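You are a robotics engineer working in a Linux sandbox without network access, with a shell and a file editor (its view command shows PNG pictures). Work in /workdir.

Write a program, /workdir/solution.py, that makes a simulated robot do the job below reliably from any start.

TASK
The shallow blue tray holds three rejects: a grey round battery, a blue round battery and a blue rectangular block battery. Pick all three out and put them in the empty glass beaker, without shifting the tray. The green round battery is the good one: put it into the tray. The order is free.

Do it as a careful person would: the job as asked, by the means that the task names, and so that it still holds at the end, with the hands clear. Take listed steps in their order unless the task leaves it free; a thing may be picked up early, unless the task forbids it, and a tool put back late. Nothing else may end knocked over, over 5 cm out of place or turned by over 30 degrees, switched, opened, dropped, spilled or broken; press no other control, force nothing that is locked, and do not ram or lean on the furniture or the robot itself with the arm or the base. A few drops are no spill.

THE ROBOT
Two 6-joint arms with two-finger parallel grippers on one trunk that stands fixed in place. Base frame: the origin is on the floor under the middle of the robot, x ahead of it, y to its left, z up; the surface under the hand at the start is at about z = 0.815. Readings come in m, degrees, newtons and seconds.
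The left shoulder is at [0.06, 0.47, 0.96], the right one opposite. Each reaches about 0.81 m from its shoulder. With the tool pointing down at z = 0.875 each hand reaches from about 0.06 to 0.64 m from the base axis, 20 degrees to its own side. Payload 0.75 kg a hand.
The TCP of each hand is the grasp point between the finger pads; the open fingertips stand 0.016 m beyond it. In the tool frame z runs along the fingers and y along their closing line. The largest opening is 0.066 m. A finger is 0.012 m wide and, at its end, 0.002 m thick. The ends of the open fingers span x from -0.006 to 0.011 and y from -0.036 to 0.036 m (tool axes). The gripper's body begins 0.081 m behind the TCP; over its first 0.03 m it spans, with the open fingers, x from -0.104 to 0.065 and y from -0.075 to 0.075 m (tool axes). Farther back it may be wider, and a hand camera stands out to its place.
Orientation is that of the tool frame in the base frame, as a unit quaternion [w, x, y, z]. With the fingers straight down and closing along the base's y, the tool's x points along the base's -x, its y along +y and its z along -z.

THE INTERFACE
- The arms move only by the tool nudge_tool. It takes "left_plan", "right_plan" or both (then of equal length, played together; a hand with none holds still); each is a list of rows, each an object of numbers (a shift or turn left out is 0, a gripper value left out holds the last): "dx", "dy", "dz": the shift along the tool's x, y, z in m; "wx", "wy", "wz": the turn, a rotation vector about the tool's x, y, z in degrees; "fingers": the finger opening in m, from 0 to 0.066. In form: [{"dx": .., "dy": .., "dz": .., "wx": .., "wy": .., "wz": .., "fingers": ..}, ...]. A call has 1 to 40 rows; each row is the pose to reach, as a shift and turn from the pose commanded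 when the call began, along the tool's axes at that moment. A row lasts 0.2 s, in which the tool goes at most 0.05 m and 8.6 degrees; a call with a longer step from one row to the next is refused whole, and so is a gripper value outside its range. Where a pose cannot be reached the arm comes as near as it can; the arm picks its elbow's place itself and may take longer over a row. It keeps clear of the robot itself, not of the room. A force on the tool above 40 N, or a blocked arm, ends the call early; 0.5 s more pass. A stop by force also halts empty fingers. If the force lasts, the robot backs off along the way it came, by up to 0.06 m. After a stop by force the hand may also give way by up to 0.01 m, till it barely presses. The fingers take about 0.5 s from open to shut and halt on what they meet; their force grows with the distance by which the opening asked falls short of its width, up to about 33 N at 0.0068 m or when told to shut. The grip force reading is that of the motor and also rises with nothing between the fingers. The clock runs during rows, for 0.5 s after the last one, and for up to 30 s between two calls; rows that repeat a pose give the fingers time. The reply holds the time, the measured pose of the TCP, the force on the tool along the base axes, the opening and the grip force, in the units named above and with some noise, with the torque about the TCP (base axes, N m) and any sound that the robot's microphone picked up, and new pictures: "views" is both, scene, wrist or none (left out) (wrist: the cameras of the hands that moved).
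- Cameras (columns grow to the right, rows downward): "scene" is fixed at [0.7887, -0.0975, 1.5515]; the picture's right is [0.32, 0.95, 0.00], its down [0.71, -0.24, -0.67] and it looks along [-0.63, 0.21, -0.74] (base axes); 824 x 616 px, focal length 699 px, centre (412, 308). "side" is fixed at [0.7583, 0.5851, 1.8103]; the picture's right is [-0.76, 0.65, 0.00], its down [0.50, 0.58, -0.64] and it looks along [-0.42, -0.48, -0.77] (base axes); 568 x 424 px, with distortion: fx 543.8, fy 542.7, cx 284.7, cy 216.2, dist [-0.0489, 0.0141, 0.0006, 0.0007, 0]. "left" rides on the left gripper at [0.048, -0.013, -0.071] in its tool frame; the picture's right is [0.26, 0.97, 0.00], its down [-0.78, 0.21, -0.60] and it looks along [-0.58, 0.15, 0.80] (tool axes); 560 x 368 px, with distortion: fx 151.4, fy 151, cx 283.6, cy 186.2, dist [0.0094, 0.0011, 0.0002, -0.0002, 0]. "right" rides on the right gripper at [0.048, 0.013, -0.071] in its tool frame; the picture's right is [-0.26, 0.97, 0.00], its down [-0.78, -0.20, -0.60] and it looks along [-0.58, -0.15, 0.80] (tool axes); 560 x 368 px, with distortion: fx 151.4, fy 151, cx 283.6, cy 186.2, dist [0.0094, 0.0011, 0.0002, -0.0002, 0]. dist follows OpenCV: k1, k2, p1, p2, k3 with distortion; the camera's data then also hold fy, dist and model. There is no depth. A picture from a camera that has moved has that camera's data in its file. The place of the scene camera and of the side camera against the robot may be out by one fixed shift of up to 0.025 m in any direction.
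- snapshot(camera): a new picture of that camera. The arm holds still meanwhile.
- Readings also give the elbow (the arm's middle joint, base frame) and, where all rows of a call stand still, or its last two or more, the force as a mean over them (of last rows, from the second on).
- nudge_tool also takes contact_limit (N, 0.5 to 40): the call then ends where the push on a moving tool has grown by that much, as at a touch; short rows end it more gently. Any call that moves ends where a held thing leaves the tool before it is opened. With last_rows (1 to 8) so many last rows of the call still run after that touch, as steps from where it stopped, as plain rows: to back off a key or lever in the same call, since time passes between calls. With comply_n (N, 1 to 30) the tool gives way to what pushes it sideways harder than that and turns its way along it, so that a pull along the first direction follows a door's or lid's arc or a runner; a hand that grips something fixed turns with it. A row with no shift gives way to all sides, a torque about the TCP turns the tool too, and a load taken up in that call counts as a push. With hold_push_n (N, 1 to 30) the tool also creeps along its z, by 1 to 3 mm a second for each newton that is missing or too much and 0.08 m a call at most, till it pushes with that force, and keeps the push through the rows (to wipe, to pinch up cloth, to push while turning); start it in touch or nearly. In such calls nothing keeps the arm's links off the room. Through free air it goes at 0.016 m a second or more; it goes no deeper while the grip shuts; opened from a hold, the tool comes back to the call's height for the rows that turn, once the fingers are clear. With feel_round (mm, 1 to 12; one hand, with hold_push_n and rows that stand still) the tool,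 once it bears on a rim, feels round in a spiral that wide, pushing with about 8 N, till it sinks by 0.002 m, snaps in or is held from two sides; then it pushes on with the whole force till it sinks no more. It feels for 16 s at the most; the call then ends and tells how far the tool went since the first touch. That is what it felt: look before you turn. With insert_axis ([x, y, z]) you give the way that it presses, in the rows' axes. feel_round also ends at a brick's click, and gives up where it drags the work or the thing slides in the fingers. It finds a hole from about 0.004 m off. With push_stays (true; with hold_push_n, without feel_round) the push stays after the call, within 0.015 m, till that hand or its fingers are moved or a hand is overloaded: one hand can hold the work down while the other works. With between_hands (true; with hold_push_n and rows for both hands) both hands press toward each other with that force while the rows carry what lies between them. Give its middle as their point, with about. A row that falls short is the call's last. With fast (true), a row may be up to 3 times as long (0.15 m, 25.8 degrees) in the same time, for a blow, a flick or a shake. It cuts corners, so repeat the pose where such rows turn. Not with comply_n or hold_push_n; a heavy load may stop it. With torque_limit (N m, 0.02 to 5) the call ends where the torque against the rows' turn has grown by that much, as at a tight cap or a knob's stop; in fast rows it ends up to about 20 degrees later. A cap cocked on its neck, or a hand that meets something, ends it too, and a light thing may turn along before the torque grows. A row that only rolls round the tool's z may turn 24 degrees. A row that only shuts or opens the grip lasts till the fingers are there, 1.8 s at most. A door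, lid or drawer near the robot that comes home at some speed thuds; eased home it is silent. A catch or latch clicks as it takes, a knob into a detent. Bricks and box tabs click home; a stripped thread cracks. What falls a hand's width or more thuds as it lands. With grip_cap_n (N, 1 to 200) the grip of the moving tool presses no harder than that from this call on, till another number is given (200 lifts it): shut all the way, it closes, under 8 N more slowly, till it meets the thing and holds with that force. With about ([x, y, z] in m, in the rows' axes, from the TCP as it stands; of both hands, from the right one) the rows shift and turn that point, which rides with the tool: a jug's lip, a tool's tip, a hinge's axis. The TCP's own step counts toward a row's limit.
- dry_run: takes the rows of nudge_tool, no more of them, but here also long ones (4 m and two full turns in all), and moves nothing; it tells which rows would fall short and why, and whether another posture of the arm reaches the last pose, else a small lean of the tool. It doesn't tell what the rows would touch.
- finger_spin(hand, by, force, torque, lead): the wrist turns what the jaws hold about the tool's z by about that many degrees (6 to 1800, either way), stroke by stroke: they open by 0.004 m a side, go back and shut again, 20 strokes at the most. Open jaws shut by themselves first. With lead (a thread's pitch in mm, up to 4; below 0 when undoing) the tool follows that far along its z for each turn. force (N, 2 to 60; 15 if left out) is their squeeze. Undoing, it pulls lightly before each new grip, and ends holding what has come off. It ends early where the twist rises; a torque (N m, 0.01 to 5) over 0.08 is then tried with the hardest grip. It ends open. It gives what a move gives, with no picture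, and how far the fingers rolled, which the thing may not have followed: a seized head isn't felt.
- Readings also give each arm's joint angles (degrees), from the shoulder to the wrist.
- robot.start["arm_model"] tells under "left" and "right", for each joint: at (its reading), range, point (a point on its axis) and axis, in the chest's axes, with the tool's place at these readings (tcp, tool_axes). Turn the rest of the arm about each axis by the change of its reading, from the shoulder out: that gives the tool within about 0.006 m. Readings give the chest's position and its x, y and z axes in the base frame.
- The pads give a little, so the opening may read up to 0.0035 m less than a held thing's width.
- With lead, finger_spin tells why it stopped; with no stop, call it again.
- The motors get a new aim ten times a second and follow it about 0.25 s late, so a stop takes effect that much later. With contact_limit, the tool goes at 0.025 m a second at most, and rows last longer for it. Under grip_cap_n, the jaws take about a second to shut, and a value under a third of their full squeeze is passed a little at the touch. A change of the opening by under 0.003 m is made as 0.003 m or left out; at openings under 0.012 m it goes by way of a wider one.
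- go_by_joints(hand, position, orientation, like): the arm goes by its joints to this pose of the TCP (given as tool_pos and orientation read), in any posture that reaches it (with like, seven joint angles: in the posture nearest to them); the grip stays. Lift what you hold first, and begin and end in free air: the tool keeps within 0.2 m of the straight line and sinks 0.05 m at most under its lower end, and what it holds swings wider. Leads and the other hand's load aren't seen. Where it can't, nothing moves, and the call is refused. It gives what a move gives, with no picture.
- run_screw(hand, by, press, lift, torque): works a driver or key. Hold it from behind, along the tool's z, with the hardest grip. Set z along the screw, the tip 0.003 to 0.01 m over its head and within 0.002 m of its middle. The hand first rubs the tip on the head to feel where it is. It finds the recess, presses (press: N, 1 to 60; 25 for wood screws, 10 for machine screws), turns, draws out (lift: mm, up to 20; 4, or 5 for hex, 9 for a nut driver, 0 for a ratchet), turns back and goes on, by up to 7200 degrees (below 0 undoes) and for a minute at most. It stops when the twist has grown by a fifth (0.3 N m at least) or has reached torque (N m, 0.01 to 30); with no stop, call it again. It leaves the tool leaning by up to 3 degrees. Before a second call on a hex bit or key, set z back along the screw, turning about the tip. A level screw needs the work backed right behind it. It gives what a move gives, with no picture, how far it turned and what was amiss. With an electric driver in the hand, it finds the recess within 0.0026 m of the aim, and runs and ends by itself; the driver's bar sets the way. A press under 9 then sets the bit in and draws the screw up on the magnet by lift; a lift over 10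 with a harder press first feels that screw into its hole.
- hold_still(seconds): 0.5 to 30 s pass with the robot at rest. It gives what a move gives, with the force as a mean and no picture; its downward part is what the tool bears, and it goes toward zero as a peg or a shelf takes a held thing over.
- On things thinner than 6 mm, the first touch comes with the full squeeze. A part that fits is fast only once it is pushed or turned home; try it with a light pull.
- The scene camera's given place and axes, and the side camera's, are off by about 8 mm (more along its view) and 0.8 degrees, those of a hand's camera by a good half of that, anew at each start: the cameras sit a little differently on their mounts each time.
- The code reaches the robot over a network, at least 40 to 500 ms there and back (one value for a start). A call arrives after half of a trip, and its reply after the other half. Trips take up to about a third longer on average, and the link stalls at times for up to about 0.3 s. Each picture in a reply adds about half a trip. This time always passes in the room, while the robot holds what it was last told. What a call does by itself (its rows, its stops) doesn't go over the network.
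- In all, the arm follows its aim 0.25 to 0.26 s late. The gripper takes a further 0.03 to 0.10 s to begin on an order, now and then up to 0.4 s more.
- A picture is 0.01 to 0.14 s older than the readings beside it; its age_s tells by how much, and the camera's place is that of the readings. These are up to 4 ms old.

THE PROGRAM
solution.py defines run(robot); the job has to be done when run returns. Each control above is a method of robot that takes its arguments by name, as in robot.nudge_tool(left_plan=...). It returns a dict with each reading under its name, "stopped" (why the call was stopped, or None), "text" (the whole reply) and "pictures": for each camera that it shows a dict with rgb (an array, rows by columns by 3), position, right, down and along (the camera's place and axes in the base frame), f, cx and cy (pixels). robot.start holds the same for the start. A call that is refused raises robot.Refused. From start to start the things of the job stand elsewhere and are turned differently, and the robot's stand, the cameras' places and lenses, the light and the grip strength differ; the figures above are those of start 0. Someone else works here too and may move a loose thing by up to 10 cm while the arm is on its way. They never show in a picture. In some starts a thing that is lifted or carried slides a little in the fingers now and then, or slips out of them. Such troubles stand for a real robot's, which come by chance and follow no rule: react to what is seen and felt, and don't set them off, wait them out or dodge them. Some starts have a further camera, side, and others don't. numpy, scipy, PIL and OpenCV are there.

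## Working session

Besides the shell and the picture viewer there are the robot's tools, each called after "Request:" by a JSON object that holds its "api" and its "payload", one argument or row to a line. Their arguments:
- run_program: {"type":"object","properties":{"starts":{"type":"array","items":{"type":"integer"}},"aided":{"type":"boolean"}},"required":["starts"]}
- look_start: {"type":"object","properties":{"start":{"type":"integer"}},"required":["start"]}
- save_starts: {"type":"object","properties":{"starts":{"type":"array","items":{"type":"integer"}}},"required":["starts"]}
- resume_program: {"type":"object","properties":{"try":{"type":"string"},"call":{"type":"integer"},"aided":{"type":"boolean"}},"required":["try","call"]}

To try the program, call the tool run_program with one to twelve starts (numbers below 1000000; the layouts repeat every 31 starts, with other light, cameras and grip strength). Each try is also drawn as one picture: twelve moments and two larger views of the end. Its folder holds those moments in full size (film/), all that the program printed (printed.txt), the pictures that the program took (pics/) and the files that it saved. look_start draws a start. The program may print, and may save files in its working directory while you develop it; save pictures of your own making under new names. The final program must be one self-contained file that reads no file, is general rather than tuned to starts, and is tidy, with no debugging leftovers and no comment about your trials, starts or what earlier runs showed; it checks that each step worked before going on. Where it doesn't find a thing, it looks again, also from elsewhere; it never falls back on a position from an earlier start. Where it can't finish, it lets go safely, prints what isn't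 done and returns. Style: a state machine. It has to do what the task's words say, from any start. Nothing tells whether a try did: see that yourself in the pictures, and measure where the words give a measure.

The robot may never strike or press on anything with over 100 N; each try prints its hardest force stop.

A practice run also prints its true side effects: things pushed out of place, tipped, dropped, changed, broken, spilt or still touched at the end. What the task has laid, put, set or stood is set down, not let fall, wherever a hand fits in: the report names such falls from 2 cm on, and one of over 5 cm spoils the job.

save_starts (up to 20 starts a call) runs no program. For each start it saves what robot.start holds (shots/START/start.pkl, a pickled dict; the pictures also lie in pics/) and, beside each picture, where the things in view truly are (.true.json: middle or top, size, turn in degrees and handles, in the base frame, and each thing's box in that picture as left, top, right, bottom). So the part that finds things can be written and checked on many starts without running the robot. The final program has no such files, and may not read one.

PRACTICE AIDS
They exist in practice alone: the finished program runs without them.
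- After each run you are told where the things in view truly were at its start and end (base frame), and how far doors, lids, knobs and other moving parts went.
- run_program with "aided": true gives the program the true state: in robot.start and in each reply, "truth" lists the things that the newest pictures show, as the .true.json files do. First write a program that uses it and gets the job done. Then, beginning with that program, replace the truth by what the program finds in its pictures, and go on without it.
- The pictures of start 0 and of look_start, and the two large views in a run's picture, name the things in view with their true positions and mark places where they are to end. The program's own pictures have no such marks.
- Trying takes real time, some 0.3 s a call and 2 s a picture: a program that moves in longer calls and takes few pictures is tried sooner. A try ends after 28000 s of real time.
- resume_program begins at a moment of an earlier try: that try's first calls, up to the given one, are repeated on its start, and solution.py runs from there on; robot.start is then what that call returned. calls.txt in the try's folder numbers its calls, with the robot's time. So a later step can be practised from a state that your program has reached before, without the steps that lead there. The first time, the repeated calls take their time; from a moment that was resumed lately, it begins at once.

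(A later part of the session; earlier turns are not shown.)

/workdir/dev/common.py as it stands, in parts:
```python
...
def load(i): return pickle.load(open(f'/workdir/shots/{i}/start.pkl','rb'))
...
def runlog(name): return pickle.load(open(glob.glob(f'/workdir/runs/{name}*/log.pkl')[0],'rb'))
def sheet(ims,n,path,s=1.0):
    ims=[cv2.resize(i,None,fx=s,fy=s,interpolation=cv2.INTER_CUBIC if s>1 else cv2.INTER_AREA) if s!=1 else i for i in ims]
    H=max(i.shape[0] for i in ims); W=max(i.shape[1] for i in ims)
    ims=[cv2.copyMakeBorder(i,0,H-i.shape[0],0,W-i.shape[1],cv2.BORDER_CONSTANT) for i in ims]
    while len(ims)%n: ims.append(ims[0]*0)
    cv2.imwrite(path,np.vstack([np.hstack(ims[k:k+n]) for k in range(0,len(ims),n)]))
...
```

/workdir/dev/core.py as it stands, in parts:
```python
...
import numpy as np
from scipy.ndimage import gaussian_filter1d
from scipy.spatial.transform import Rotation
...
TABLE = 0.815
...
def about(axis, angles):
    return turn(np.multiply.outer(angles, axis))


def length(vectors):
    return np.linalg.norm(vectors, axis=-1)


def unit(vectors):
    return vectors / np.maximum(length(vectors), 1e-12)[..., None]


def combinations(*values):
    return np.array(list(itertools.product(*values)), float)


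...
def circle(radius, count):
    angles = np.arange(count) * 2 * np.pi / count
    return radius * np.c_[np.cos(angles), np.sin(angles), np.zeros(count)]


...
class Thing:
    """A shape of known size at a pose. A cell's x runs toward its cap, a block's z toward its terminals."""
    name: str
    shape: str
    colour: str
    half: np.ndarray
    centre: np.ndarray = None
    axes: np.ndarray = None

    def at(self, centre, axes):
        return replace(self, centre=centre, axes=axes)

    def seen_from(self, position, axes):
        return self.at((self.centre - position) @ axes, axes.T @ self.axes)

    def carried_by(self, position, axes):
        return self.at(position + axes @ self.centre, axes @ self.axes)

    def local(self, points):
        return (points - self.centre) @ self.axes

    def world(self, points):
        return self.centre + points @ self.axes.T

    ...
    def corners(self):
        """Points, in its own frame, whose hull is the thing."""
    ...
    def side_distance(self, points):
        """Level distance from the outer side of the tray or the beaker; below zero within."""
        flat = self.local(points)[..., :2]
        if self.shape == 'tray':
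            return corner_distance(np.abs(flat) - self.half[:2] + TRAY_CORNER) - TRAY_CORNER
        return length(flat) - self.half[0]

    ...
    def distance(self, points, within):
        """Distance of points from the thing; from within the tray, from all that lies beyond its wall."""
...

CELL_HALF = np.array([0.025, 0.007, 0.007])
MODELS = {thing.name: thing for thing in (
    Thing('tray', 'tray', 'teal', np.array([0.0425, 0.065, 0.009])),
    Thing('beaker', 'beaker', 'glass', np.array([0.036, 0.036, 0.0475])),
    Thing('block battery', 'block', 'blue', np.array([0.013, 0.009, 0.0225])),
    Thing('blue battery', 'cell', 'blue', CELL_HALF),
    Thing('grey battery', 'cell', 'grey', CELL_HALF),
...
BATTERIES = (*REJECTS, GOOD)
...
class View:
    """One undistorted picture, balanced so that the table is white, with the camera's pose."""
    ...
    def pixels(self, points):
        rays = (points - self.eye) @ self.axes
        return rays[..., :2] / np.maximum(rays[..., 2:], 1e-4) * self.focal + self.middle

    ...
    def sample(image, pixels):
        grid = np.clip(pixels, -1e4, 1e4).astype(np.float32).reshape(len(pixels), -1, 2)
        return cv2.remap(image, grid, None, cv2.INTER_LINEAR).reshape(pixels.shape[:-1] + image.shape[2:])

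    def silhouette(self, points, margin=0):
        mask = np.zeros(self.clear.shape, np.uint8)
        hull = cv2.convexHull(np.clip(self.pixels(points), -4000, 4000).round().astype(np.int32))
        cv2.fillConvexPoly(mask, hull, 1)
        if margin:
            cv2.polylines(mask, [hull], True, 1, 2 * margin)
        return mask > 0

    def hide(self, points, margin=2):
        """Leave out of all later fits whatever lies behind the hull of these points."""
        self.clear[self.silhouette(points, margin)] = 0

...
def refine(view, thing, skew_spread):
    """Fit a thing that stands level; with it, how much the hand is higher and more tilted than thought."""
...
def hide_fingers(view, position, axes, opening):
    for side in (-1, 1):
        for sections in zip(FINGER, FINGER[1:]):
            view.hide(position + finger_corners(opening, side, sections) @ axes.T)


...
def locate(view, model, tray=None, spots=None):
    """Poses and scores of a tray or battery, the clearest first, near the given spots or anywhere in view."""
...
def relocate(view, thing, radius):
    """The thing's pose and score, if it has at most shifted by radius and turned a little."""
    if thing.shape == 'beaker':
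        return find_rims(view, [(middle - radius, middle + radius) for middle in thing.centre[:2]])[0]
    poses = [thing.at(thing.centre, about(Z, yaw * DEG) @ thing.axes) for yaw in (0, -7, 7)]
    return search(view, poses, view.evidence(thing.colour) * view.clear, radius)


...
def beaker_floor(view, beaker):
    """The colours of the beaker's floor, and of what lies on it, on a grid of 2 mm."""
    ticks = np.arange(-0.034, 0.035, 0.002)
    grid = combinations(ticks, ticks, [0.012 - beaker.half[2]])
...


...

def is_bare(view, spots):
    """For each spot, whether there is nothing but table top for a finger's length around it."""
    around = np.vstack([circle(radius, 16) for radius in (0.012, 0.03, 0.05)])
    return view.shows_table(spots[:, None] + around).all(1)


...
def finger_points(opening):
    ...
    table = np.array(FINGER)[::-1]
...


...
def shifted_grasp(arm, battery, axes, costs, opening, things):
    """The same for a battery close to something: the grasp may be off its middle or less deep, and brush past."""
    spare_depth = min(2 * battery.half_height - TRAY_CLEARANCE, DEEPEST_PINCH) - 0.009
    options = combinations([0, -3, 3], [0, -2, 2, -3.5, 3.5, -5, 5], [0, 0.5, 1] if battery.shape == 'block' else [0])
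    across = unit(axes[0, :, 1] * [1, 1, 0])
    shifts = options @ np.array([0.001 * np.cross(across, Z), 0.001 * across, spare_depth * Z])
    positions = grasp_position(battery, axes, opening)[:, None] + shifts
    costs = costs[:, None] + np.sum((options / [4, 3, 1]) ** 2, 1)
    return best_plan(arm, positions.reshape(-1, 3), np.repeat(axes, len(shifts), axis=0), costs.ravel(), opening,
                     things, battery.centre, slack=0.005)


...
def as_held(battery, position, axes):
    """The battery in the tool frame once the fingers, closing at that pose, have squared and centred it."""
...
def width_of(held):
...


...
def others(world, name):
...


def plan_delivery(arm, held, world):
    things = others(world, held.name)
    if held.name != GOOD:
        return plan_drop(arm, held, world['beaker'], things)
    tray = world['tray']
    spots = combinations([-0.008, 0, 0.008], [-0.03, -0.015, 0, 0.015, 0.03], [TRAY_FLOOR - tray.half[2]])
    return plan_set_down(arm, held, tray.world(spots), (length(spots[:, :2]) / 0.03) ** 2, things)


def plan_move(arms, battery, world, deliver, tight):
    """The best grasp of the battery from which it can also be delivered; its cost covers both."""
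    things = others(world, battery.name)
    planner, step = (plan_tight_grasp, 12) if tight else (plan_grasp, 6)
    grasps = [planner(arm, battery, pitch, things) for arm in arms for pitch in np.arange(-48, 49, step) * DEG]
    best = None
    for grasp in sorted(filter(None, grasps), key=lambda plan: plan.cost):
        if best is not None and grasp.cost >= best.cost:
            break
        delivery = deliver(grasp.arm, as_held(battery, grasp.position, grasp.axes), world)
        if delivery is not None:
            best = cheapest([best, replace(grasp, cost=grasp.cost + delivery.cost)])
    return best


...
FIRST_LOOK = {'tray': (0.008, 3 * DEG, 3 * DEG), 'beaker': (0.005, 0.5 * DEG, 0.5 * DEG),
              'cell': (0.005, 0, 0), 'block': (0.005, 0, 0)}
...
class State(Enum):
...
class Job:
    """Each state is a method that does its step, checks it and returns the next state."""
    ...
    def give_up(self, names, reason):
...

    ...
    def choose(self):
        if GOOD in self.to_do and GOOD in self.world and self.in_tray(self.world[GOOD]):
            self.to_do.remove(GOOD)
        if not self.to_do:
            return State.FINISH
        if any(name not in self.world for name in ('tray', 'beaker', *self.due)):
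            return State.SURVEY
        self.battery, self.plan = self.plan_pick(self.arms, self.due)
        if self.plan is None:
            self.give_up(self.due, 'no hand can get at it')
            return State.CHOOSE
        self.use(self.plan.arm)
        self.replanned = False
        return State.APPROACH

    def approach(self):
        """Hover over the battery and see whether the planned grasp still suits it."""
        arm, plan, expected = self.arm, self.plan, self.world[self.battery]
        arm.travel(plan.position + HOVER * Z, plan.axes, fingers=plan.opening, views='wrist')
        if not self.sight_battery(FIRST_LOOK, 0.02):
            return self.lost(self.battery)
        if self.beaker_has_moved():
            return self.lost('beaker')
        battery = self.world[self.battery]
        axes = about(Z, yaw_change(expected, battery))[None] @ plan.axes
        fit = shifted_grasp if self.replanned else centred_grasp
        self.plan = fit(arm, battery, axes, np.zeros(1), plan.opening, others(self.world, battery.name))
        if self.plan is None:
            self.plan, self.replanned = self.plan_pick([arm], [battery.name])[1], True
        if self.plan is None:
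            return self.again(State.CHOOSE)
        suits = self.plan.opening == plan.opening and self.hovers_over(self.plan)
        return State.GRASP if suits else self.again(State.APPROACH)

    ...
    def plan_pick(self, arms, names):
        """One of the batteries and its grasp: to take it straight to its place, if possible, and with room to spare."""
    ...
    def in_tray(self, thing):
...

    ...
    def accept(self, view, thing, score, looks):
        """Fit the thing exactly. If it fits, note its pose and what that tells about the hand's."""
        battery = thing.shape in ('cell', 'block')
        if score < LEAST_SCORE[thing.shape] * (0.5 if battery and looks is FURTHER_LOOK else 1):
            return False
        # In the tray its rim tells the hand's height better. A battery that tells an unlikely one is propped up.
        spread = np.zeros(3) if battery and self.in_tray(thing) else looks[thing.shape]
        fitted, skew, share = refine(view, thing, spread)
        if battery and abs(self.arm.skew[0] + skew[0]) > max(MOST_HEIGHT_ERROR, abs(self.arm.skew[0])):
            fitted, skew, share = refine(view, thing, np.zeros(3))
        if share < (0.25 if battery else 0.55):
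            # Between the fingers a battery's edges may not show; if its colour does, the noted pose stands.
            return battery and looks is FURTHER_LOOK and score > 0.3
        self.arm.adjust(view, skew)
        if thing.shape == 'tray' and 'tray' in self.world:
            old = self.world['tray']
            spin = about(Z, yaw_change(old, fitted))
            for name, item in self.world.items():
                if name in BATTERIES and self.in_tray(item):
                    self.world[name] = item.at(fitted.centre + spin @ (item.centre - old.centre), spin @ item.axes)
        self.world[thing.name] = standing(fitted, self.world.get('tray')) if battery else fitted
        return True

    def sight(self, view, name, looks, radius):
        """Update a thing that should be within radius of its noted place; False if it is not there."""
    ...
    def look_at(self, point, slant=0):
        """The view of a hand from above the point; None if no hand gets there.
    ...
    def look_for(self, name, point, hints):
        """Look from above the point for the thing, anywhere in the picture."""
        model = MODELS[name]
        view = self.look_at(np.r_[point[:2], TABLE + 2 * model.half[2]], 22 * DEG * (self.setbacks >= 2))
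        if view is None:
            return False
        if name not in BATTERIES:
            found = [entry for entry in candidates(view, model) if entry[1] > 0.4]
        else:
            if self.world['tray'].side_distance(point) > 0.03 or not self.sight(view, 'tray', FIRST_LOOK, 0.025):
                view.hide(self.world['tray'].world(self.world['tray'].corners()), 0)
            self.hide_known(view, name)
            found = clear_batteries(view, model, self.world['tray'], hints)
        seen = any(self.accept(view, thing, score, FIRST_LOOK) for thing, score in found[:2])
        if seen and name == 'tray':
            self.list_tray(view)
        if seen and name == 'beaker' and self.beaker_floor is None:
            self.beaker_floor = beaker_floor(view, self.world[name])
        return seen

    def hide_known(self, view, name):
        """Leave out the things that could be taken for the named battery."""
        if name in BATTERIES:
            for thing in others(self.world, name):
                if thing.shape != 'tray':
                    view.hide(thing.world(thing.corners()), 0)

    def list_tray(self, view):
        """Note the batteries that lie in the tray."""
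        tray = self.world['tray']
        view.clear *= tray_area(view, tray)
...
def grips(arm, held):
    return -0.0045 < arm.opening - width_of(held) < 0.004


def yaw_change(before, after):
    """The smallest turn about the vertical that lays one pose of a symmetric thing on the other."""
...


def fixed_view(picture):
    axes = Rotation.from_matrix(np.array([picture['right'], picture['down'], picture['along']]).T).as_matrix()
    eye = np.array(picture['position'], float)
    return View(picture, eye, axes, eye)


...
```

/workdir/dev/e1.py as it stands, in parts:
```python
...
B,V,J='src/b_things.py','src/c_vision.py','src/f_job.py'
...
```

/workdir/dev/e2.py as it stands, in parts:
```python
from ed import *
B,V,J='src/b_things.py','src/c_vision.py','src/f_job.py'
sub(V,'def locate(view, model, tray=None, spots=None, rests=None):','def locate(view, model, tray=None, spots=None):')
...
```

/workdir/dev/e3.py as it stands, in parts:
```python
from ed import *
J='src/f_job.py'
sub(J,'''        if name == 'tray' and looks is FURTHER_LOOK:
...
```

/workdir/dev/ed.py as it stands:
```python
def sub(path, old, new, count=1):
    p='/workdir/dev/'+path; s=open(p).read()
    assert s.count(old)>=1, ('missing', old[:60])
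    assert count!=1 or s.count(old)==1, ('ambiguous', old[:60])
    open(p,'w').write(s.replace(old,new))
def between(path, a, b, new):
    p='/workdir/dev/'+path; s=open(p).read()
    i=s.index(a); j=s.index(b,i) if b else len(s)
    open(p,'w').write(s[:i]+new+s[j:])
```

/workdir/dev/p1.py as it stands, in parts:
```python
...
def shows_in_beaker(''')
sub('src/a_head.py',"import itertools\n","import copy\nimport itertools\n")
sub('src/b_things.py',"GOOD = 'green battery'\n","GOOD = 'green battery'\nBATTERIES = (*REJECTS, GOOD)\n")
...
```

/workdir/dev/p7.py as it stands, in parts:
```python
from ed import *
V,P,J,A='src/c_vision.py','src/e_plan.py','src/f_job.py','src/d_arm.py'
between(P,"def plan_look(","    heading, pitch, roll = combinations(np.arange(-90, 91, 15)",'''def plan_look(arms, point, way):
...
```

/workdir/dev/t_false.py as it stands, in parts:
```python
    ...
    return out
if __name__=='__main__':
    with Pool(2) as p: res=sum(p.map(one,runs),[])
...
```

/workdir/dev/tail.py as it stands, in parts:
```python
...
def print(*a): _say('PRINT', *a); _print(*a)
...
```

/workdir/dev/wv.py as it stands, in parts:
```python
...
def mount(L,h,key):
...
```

```bash
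cd /workdir/dev; cat > t35.py <<'EOF'
from lib import *
import json
S=pickle.load(open('t34.pkl','rb'))
def view_of(s):
    idx,hand,mount,skew,(pos,ax),opening,world,held=s['L']
    v=C.View(s['pic'],pos+ax@mount[0],ax@mount[1],pos); C.hide_fingers(v,pos,ax,opening)
    t=C.MODELS[s['name']].at(*s['world'][s['name']])
    t,sc=C.relocate(v,t,0.02); t,sk,sh=C.refine(v,t,np.zeros(3))
    return v,t
def extra():
    out=[]
    for n,p in (('140_right',[0.59,-0.07,0.822]),('122_right',[0.51,-0.055,0.822])):
        f='/workdir/runs/033_start151/pics/'+n
        j=json.load(open(f+'.json')); j['rgb']=cv2.imread(f+'.png')[:,:,::-1]
        v=C.fixed_view(j); t,sc=C.locate(v,C.MODELS[C.GOOD])[0]; out.append((n,v,t))
    return out
def top(v,t,R=0.075,step=0.001):
    k=np.arange(-R,R+1e-6,step); g=np.stack(np.broadcast_arrays(t.centre[0]-k[:,None],t.centre[1]-k,C.TABLE+0.01),-1)
    return v.sample(v.rgb,v.pixels(g)),v.sample(v.clear,v.pixels(g))
if __name__=='__main__':
    items=extra()
    seen=set()
    for s in S[::-1]:
        key=(s['run'].split('start')[1],s['name'])
        if key in seen: continue
        seen.add(key); items.append((s['run'].replace('_start',' ')+s['name'][:3],*view_of(s)))
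    print(len(items))
    ims=[]
    for n,v,t in items[:77]:
        rgb,cl=top(v,t)
        b=rgb.max(2); m=((np.ptp(rgb,axis=2)>0.3*(b+0.1))|(b<0.42))&(cl>0.99)
        im=(np.clip(rgb[:,:,::-1]*0.85,0,1)*255).astype(np.uint8)
        cs,_=cv2.findContours(m.astype(np.uint8),cv2.RETR_LIST,cv2.CHAIN_APPROX_NONE); im=np.ascontiguousarray(im); cv2.drawContours(im,cs,-1,(255,0,255),1)
        sl=np.degrees(np.arccos(C.unit(v.eye-t.centre)[2]))
        cv2.putText(im,f'{n} {sl:.0f}',(2,11),0,0.4,(0,0,255),1); ims.append(im)
    sheet(ims,11,'/workdir/out/a.png')
EOF
python t35.py
```

```text
87
```

View /workdir/out/a.png

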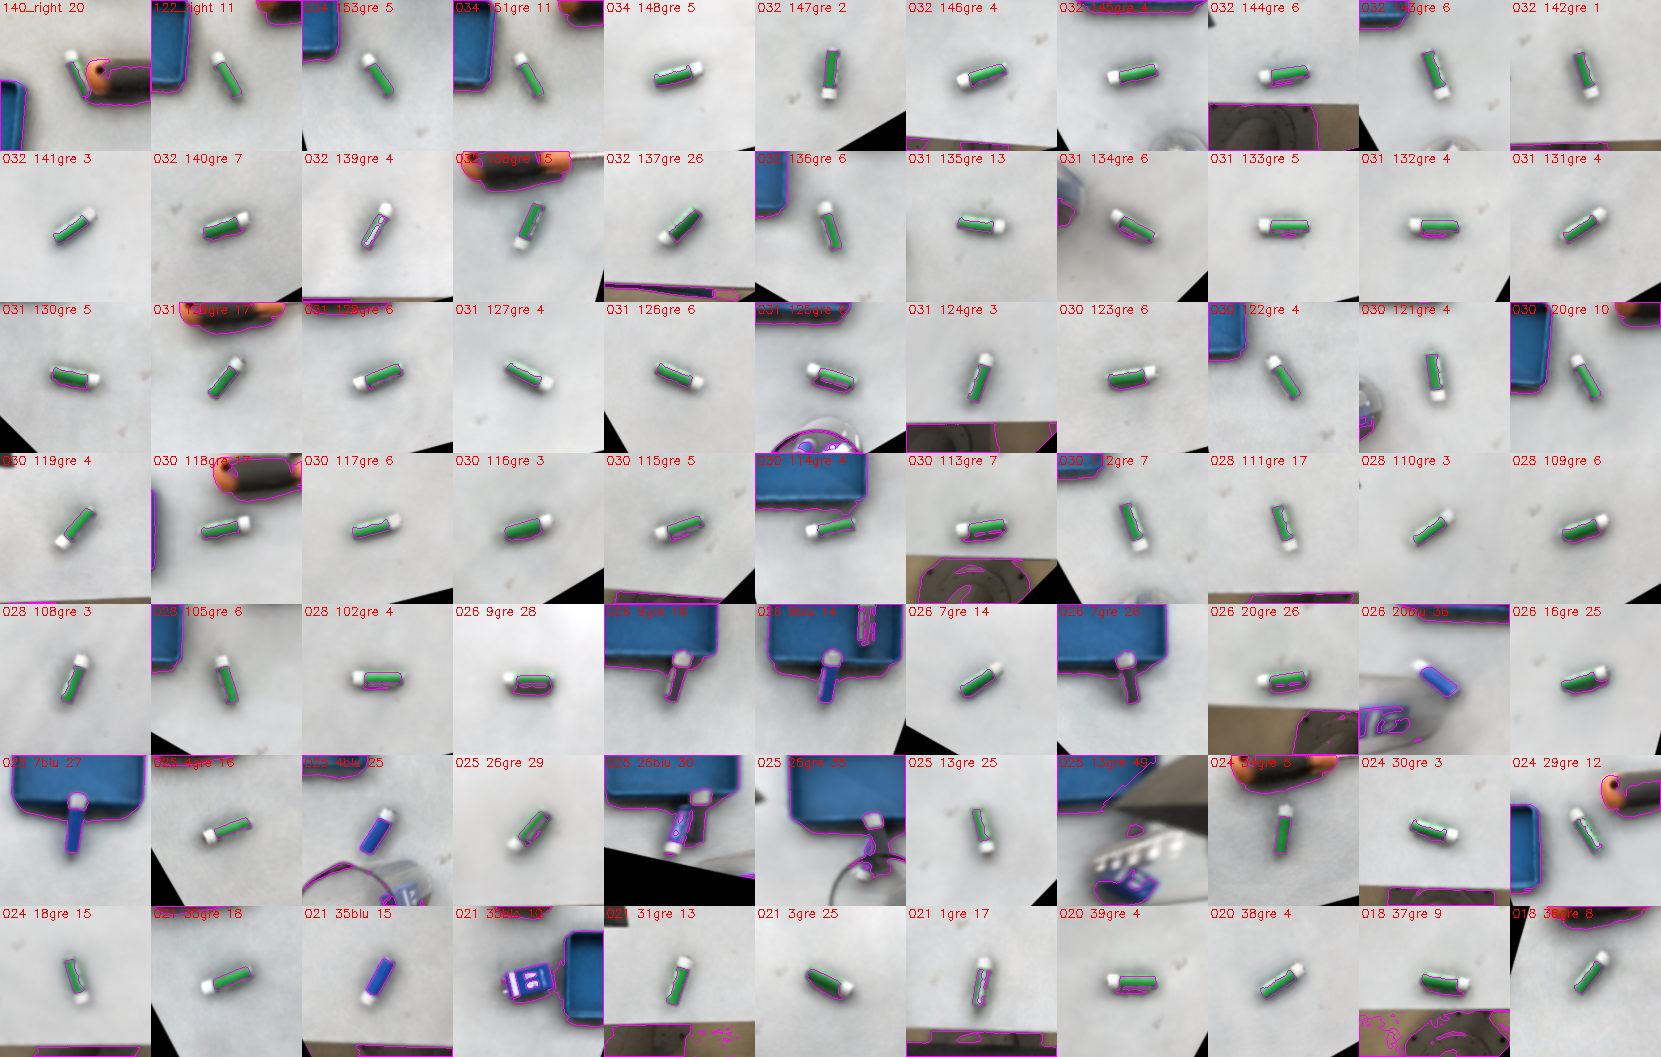

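```bash
cd /workdir/dev; cat > t36.py <<'EOF'
from t35 import *
from scipy.ndimage import distance_transform_edt as edt, binary_dilation, binary_opening, grey_closing
STEP=0.0015; N=50
def clutter(v,t,things):
    k=np.arange(-N,N+1)*STEP
    g=np.stack(np.broadcast_arrays(t.centre[0]-k[:,None],t.centre[1]-k,C.TABLE+0.008),-1)
    px=v.pixels(g)
    known=v.clear==0
    for th in things: known|=v.silhouette(th.world(th.corners()))
    known=(v.sample((~known).astype(np.float32),px)<0.5)
    rgb=v.sample(v.rgb,px); b=rgb.max(2)
    level=grey_closing(np.minimum(b,1),9)
    m=((np.ptp(rgb,axis=2)>0.3*(b+0.1))|(b<0.42)|(b<0.72*level))&~known
    seed=m&(edt(~known)*STEP>0.008)
    return rgb,m,binary_dilation(seed,np.ones((3,3)),5,m)
if __name__=='__main__':
    items=[(n,v,t,[t]) for n,v,t in extra()]
    seen=set()
    for s in S[::-1]:
        key=(s['run'].split('start')[1],s['name'])
        if key in seen: continue
        seen.add(key); v,t=view_of(s); items.append((s['run'].replace('_start',' ')+s['name'][:3],v,t,[t]+[C.MODELS[n].at(*p) for n,p in s['world'].items() if n!=t.name]))
    more=[]
    for n,v,t,th in items:
        if any(a in n for a in ('140_r','122_r','138g','129g','118g','34g',' 36g',' 29g')):
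            more.append((n,v,t.at(t.centre+([0.02,-0.11,0] if '_r' in n and '140' in n else [0.07,-0.14,0] if '122' in n else [0.05,-0.07,0]),t.axes),th))
    ims=[]
    for n,v,t,th in (more+items)[:77]:
        rgb,m,c=clutter(v,t,th)
        im=cv2.resize((np.clip(rgb[:,:,::-1]*0.85,0,1)*255).astype(np.uint8),(151,151),interpolation=cv2.INTER_CUBIC)
        cs,_=cv2.findContours(cv2.resize(c.astype(np.uint8),(151,151),interpolation=0),cv2.RETR_LIST,cv2.CHAIN_APPROX_NONE); cv2.drawContours(im,cs,-1,(255,0,255),1)
        sl=np.degrees(np.arccos(C.unit(v.eye-t.centre)[2]))
        cv2.putText(im,f'{n} {sl:.0f}',(2,11),0,0.4,(0,0,255),1); ims.append(im)
    sheet(ims,11,'/workdir/out/a.png')
EOF
python t36.py
```

```text
(no output)
```

View /workdir/out/a.png

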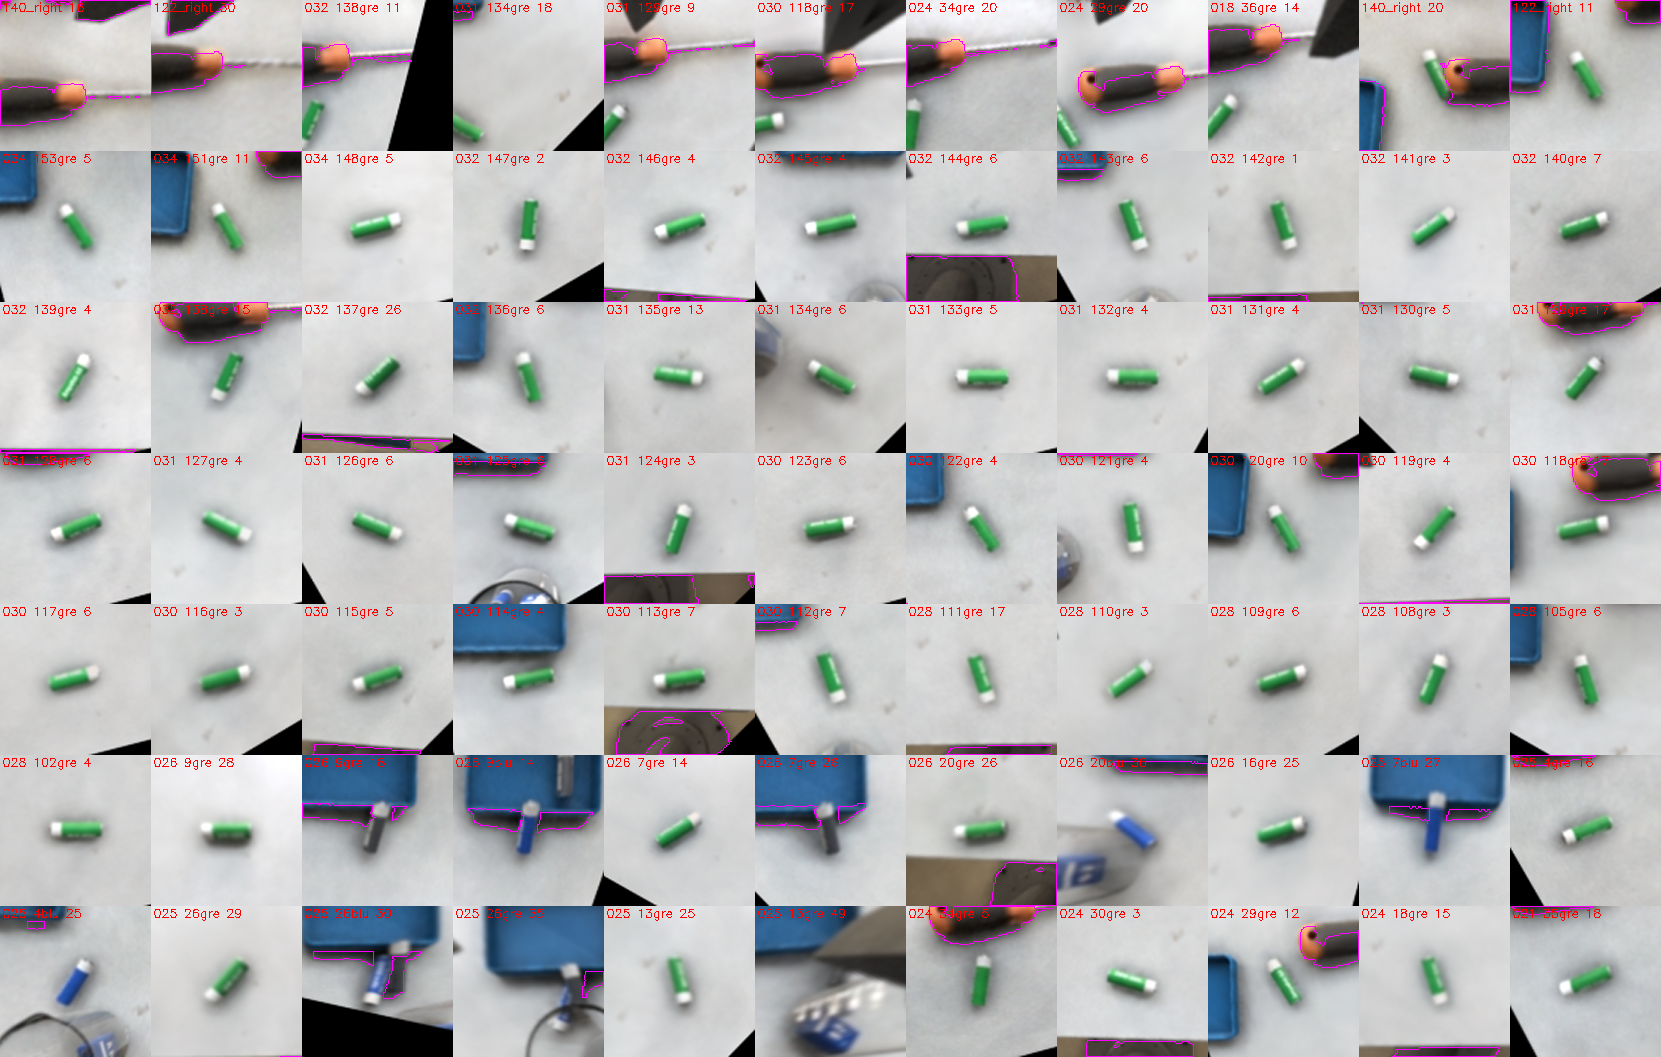

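```bash
cd /workdir/dev; python - <<'EOF'
from ed import *
between('t36.py',"def clutter","if __name__",'''def clutter(v,t,things):
    k=np.arange(-N,N+1)*STEP
    g=np.stack(np.broadcast_arrays(t.centre[0]-k[:,None],t.centre[1]-k,C.TABLE+0.008),-1)
    px=v.pixels(g)
    import copy; v=copy.deepcopy(v)
    for th in things: v.hide(th.world(th.corners()),0)
    shown=v.sample(v.clear,px)>0.99
    apart=edt(shown)*STEP>0.007
    for th in things: apart&=th.distance(g,False)>min(1.5*th.half_height,0.02)
    rgb=v.sample(v.rgb,px); b=rgb.max(2)
    solid=shown&((np.ptp(rgb,axis=2)>0.3*(b+0.1))|(b<0.42))
    edged=cv2.morphologyEx(b,cv2.MORPH_GRADIENT,np.ones((3,3)))>0.18
    return rgb,solid,binary_dilation(solid&apart,np.ones((3,3)),7,solid)|(edged&apart)
''')
EOF
python t36.py
```

```text
(no output)
```

View /workdir/out/a.png

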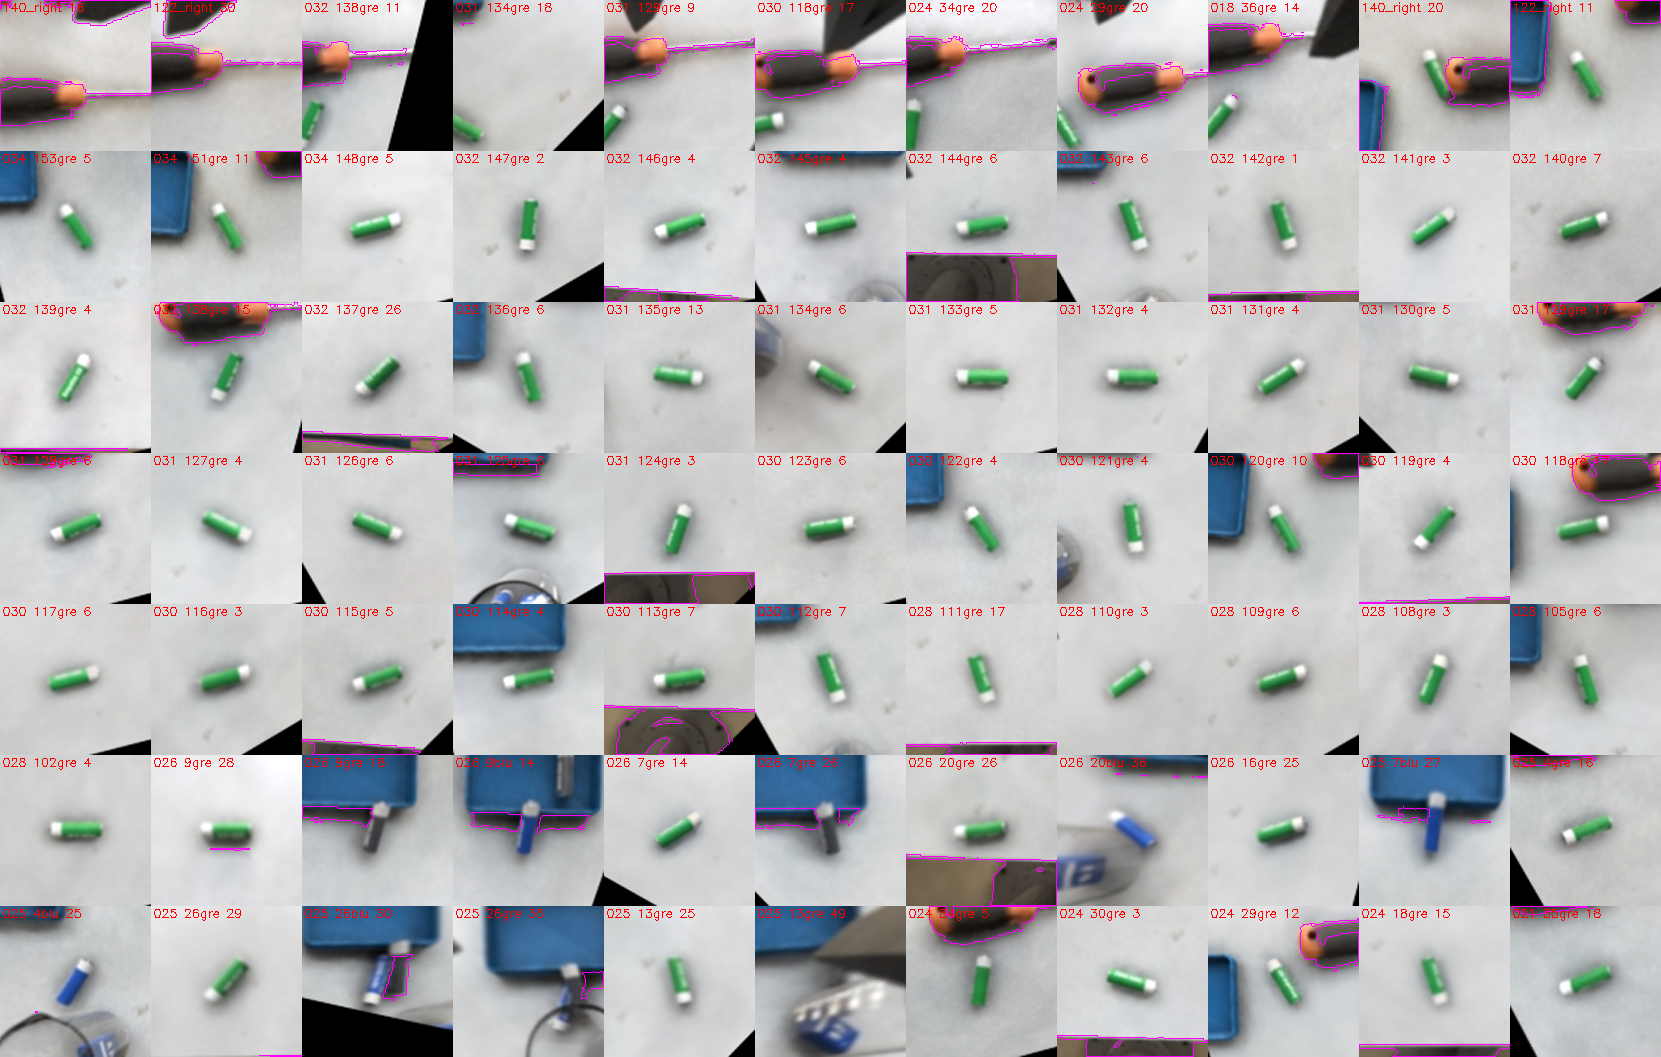

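```bash
cd /workdir/dev; python - <<'EOF'
from lib import *
S=pickle.load(open('t34.pkl','rb'))
for s in S:
    tray=C.MODELS['tray'].at(*s['world']['tray']); c=s['world'][s['name']][0]
    d=tray.side_distance(c)
    if d<0.045 and s['shift'] is not None: print(s['run'],s['name'][:5],round(d*1000),s['shift'][:2]*1000,end=' | ')
EOF
echo; grep -h "GRASP -> CARRY" /workdir/runs/0[23]*/trace.txt | awk '{for(i=1;i<=NF;i++) if($i=="w") printf "%s %.3f\n",$7,$(i+1)}' | sort | uniq -c; tail -22 tail_lay.py; tail -25 tail_wall.py
```

```text
017_start21 green 28 [ 1.5 -1.4] | 017_start27 green 40 [1.9 1.7] | 017_start29 green 45 [-0.1  4.2] | 021_start35 block 36 [ 5.2 -0.6] | 024_start29 green 44 [1.  3.7] | 025_start13 grey  8 [0. 0.] | 025_start13 grey  19 [  2.7 -18.1] | 025_start13 grey  22 [  8.9 -11.5] | 025_start13 grey  22 [6.1 8.6] | 025_start26 blue  33 [ 12.9 -10.4] | 025_start26 blue  30 [0. 0.] | 025_start26 grey  25 [0. 0.] | 025_start26 blue  28 [0. 0.] | 025_start26 blue  32 [0. 0.] | 025_start26 grey  7 [0. 0.] | 025_start26 blue  32 [0. 0.] | 025_start7 blue  21 [-2.9  3. ] | 025_start7 blue  21 [0. 0.] | 025_start7 blue  21 [0. 0.] | 025_start7 blue  27 [ 0.1 -3.5] | 026_start7 grey  17 [13.4 12.9] | 026_start7 grey  18 [-6.2  5. ] | 026_start9 blue  17 [-1.5  0. ] | 026_start9 grey  24 [ 2.4 -3.5] | 026_start9 grey  24 [2.1 8.6] | 026_start9 grey  24 [-4.7 -2.6] | 026_start9 grey  23 [-0.2  7.1] | 030_start114 green 27 [2.4 0.4] | 030_start120 green 39 [3.8 2.4] | 032_start145 green 27 [ 3.4 -1.7] | 034_start151 green 40 [3.4 3.2] | 
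     18 block 0.016
     49 block 0.017
      1 block 0.018
      1 block 0.025
      6 block 0.026
      7 blue 0.012
     74 blue 0.013
      1 blue 0.049
      2 blue 0.050
      2 green 0.012
     66 green 0.013
     81 grey 0.013
def run(robot):
    np.set_printoptions(suppress=True, linewidth=200)
    spy = _Spy(robot)
    try: _run(spy)
    except Exception: print(_tb.format_exc())
    open('trace.txt', 'w').write('\n'.join(_TXT) + '\n'); _pk.dump(_LOG, open('log.pkl', 'wb')); _pk.dump(_LOOKS, open('looks.pkl', 'wb'))
# lay the grey cell on the table, look all round, and stop
def _choose(j):
    j.to_do = ['grey battery']
    if getattr(j, 'laid', False):
        for p in [j.spot, *(j.world['tray'].centre + SWEEP)]: j.look_at(np.r_[p[:2], TABLE + 0.014])
        return State.FINISH
    j.battery, j.plan = j.plan_pick(j.arms, j.due); j.use(j.plan.arm); j.replanned = False
    return State.APPROACH
def _carry(j):
    a = j.arm; rng = np.random.default_rng(int(abs(a.q.sum()) * 1e6))
    spots = j.world['tray'].centre * [1, 1, 0] + TABLE * Z + np.c_[rng.uniform(-.2, .1, 200), rng.uniform(-.25, .2, 200), np.zeros(200)]
    spots = spots[np.any([is_bare(v, spots) for v in j.overviews.values()], axis=0)][:6]
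    plan = plan_set_down(a, a.held, spots, np.arange(len(spots)) * 3.0, others(j.world, a.held.name))
    a.travel(plan.position + 0.02 * Z, plan.axes); j.spot = a.tip(); a.held = None; a.set_fingers(0.04); j.laid = True
    return State.CHOOSE
Job.choose, Job.carry = _choose, _carry
_wrap(Job, 'view', lambda r, j: _LOOKS.append((len(_LOG) - 1, j.arm.name, j.arm.mount, j.arm.skew.copy(), j.arm.pose(), j.arm.opening,
      {n: (t.centre, t.axes) for n, t in j.world.items()}, None if j.arm.held is None else (j.arm.held.name, j.arm.held.centre, j.arm.held.axes))))
_print = print
def print(*a): _say('PRINT', *a); _print(*a)
_run = run
def run(robot):
    np.set_printoptions(suppress=True, linewidth=200)
    spy = _Spy(robot)
    try: _run(spy)
    except Exception: print(_tb.format_exc())
    open('trace.txt', 'w').write('\n'.join(_TXT) + '\n'); _pk.dump(_LOG, open('log.pkl', 'wb')); _pk.dump(_LOOKS, open('looks.pkl', 'wb'))

_DROPPED = []
_carry = Job.carry
def _slipping(j):
    if j.battery not in _DROPPED and j.battery in ('blue battery', 'grey battery'):
        _DROPPED.append(j.battery)
        a = j.arm; rng = np.random.default_rng(int(abs(a.q.sum()) * 1e6)); tray = j.world['tray']
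        pos, ax = a.pose(); c = pos + ax @ a.held.centre
        goal = tray.world(np.array([-np.sign(tray.axes[0, 0]) * (0.0425 + rng.choice([-1, 1]) * rng.uniform(0.008, 0.018)), tray.local(c)[1], 0.026]))
        a.travel(pos + goal - c, ax)
        a.set_fingers(a.opening + 0.012); a.lift_off(); a.follow(a.column(a.q)[1:]); a.set_fingers(0)
        raise Interrupted('inj')
    return _carry(j)
Job.carry = _slipping
```

```bash
cd /workdir/dev; grep -n "^class Thing\|^CELL_HALF\|^def is_bare\|^def others\|^def shifted_grasp" src/*.py; python - <<'EOF'
from ed import *
sub('src/a_head.py',"from scipy.ndimage import gaussian_filter1d","from scipy.ndimage import binary_dilation, distance_transform_edt, gaussian_filter1d, map_coordinates")
sub('src/b_things.py',"""    axes: np.ndarray = None

    def at(self""","""    axes: np.ndarray = None
    clutter: 'Clutter' = None

    def at(self""")
sub('src/b_things.py',"""CELL_HALF = np.array""",'''MAP_STEP = 0.0015
CLUTTER_HALF = np.array([0.075, 0.075, 0.016])


@dataclass(eq=False)
class Clutter(Thing):
    """Whatever else lies around a battery on the table: a map of the level distance from it. Its height is a guess."""
    gaps: np.ndarray = None

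    def side_distance(self, points):
        on_map = (self.local(points) + self.half)[..., :2] / MAP_STEP
        return map_coordinates(self.gaps, np.moveaxis(on_map, -1, 0), order=1, cval=1.0)

    def lowered(self):
        lower = self.at(self.centre - 0.006 * Z, self.axes)
        return lower if lower.top > TABLE + 0.005 else None


CELL_HALF = np.array''')
sub('src/c_vision.py',"""def is_bare(view, spots):""",'''def find_clutter(view, battery, known):
    """What is too colourful or too dark for the table, around the battery, and is not a known thing or its shadow."""
    ticks = np.arange(-CLUTTER_HALF[0], CLUTTER_HALF[0] + MAP_STEP / 2, MAP_STEP)
    middle = np.r_[battery.centre[:2], TABLE + CLUTTER_HALF[2]]
    plane = middle + np.stack(np.broadcast_arrays(ticks[:, None], ticks, 0.01 - CLUTTER_HALF[2]), -1)
    for thing in known:
        view.hide(thing.world(thing.corners()), 0)
    shown = view.sample(view.clear, view.pixels(plane)) > 0.99
    colours = view.sample(view.rgb, view.pixels(plane))
    foreign = shown & ((np.ptp(colours, axis=2) > 0.3 * (colours.max(2) + 0.1)) | (colours.max(2) < 0.42))
    certain = foreign & (distance_transform_edt(shown) * MAP_STEP > 0.007)
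    for thing in known:
        certain &= thing.distance(plane, False) > min(2 * thing.half_height, 0.02)
    if not certain.any():
        return None
    taken = binary_dilation(certain, iterations=10, mask=foreign)
    gaps = (distance_transform_edt(~taken) - distance_transform_edt(taken)) * MAP_STEP
    return Clutter('clutter', 'clutter', 'any', CLUTTER_HALF, middle, np.eye(3), gaps=gaps)


def is_bare(view, spots):''')
sub('src/e_plan.py',"""    options = combinations([0, -3, 3], [0, -2, 2, -3.5, 3.5, -5, 5], [0, 0.5, 1] if battery.shape == 'block' else [0])
    across = unit(axes[0, :, 1] * [1, 1, 0])
""","""    across = unit(axes[0, :, 1] * [1, 1, 0])
    long = np.abs(np.cross(across, Z) @ battery.axes) @ battery.half > 0.02
    options = combinations([0, -3, 3] + [-8, 8, -13, 13] * int(long), [0, -2, 2, -3.5, 3.5, -5, 5],
                           [0, 0.5, 1] if battery.shape == 'block' else [0])
""")
sub('src/e_plan.py',"""def plan_delivery(arm""",'''def obstacles(world, battery):
    return others(world, battery.name) + [battery.clutter] * (battery.clutter is not None)


def plan_delivery(arm''')
sub('src/e_plan.py',"""    things = others(world, battery.name)
    planner,""","""    things = obstacles(world, battery)
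    planner,""")
sub('src/f_job.py',"""        if self.plan is None:
            self.give_up(self.due, 'no hand can get at it')
            return State.CHOOSE
""","""        if self.plan is None:
            hemmed_in = [self.world[name] for name in self.due if self.world[name].clutter is not None]
            for battery in hemmed_in:
                battery.clutter = battery.clutter.lowered()
            if not hemmed_in:
                self.give_up(self.due, 'no hand can get at it')
            return State.CHOOSE
""")
sub('src/f_job.py',"""        axes = about(Z, yaw_change(expected, battery))[None] @ plan.axes
        fit = shifted_grasp if self.replanned else centred_grasp
        self.plan = fit(arm, battery, axes, np.zeros(1), plan.opening, others(self.world, battery.name))
""","""        if expected.clutter is not None:
            battery.clutter = going_along(expected.clutter, expected, battery)
        axes = about(Z, yaw_change(expected, battery))[None] @ plan.axes
        fit = shifted_grasp if self.replanned else centred_grasp
        self.plan = fit(arm, battery, axes, np.zeros(1), plan.opening, obstacles(self.world, battery))
""")
sub('src/f_job.py',"""            old = self.world['tray']
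            spin = about(Z, yaw_change(old, fitted))
            for name, item in self.world.items():
                if name in BATTERIES and self.in_tray(item):
                    self.world[name] = item.at(fitted.centre + spin @ (item.centre - old.centre), spin @ item.axes)
""","""            for name, item in self.world.items():
                if name in BATTERIES and self.in_tray(item):
                    self.world[name] = going_along(item, self.world['tray'], fitted)
""")
sub('src/f_job.py',"""def fixed_view(picture):""",'''def going_along(thing, before, after):
    """The thing, shifted and turned about the vertical like a neighbour whose pose has been corrected."""
    spin = about(Z, yaw_change(before, after))
    return thing.at(np.r_[after.centre[:2], before.centre[2]] + spin @ (thing.centre - before.centre), spin @ thing.axes)


def fixed_view(picture):''')
sub('src/f_job.py',"""            self.beaker_floor = beaker_floor(view, self.world[name])
        return seen
""",'''            self.beaker_floor = beaker_floor(view, self.world[name])
        if seen and name in BATTERIES and not self.in_tray(self.world[name]):
            self.note_clutter(view, name, point)
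        return seen

    def note_clutter(self, view, name, point):
        """Map what lies around a battery on the table, from above it if the view was aimed elsewhere."""
        if length((self.world[name].centre - point)[:2]) > 0.04:
            above = self.look_at(self.world[name].centre)
            if above is not None and self.sight(above, name, FIRST_LOOK, 0.03):
                view = above
        self.world[name].clutter = find_clutter(view, self.world[name], self.world.values())
''')
sub('src/f_job.py',"< arm.opening - width_of(held) < 0.004","< arm.opening - width_of(held) < 0.0025")
EOF
python build.py; awk 'length>120' core.py
cat > t37.py <<'EOF'
from t35 import *
import time,types
log=runlog('034_start151')
rob=types.SimpleNamespace(start=log[0][1]); J=C.Job(rob)
J.overviews={n:C.fixed_view(rob.start['pictures'][n]) for n in ('scene','side')}
n,v,t=extra()[0]
tray=C.locate(v,C.MODELS['tray'])[0][0]
J.world={'tray':tray,'beaker':C.MODELS['beaker'].at(np.array([0.343,0.064,0.8625]),np.eye(3)),t.name:t}
t.clutter=C.find_clutter(v,t,J.world.values())
print(t.centre*1000,tray.centre*1000)
while True:
    t0=time.time(); name,p=J.plan_pick(J.arms,[t.name]); print('top',None if t.clutter is None else t.clutter.top-C.TABLE,'time',round(time.time()-t0,1))
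    if p is not None: break
    t.clutter=t.clutter.lowered()
print(p.arm.name,p.opening,p.cost,'lean',np.degrees(np.arccos(-p.axes[2,2])),'roll',np.degrees(np.arcsin(p.axes[2,1])),C.as_held(t,p.position,p.axes).centre*1000)
rgb,cl=top(v,t,step=0.00025); im=np.ascontiguousarray((np.clip(rgb[:,:,::-1]*0.85,0,1)*255).astype(np.uint8))
m=cv2.resize((t.clutter.gaps<0).astype(np.uint8)[::-1,::-1],im.shape[:2],interpolation=0)
cv2.drawContours(im,cv2.findContours(m,cv2.RETR_LIST,cv2.CHAIN_APPROX_NONE)[0],-1,(255,0,255),1)
for q in p.position+C.finger_points(p.opening)@p.axes.T:
    if q[2]<C.TABLE+0.033: cv2.circle(im,(int(300-(q[1]-t.centre[1])*4000),int(300-(q[0]-t.centre[0])*4000)),2,(255,int((q[2]-C.TABLE)*7000),0),-1)
cv2.imwrite('/workdir/out/a.png',im)
EOF
python t37.py
```

```text
src/b_things.py:8:class Thing:
src/b_things.py:118:CELL_HALF = np.array([0.025, 0.007, 0.007])
src/c_vision.py:394:def is_bare(view, spots):
src/e_plan.py:112:def shifted_grasp(arm, battery, axes, costs, opening, things):
src/e_plan.py:196:def others(world, name):
    return thing.at(np.r_[after.centre[:2], before.centre[2]] + spin @ (thing.centre - before.centre), spin @ thing.axes)
[593.3 -67.5 822. ] [546.5  20.2 824. ]
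top 0.03200000000000003 time 0.8
top 0.026000000000000023 time 0.8
top 0.020000000000000018 time 0.9
right 0.023 27.079390228884108 lean 40.91674018124664 roll -20.924832427638318 [ 2.2 -0.  18.1]
```

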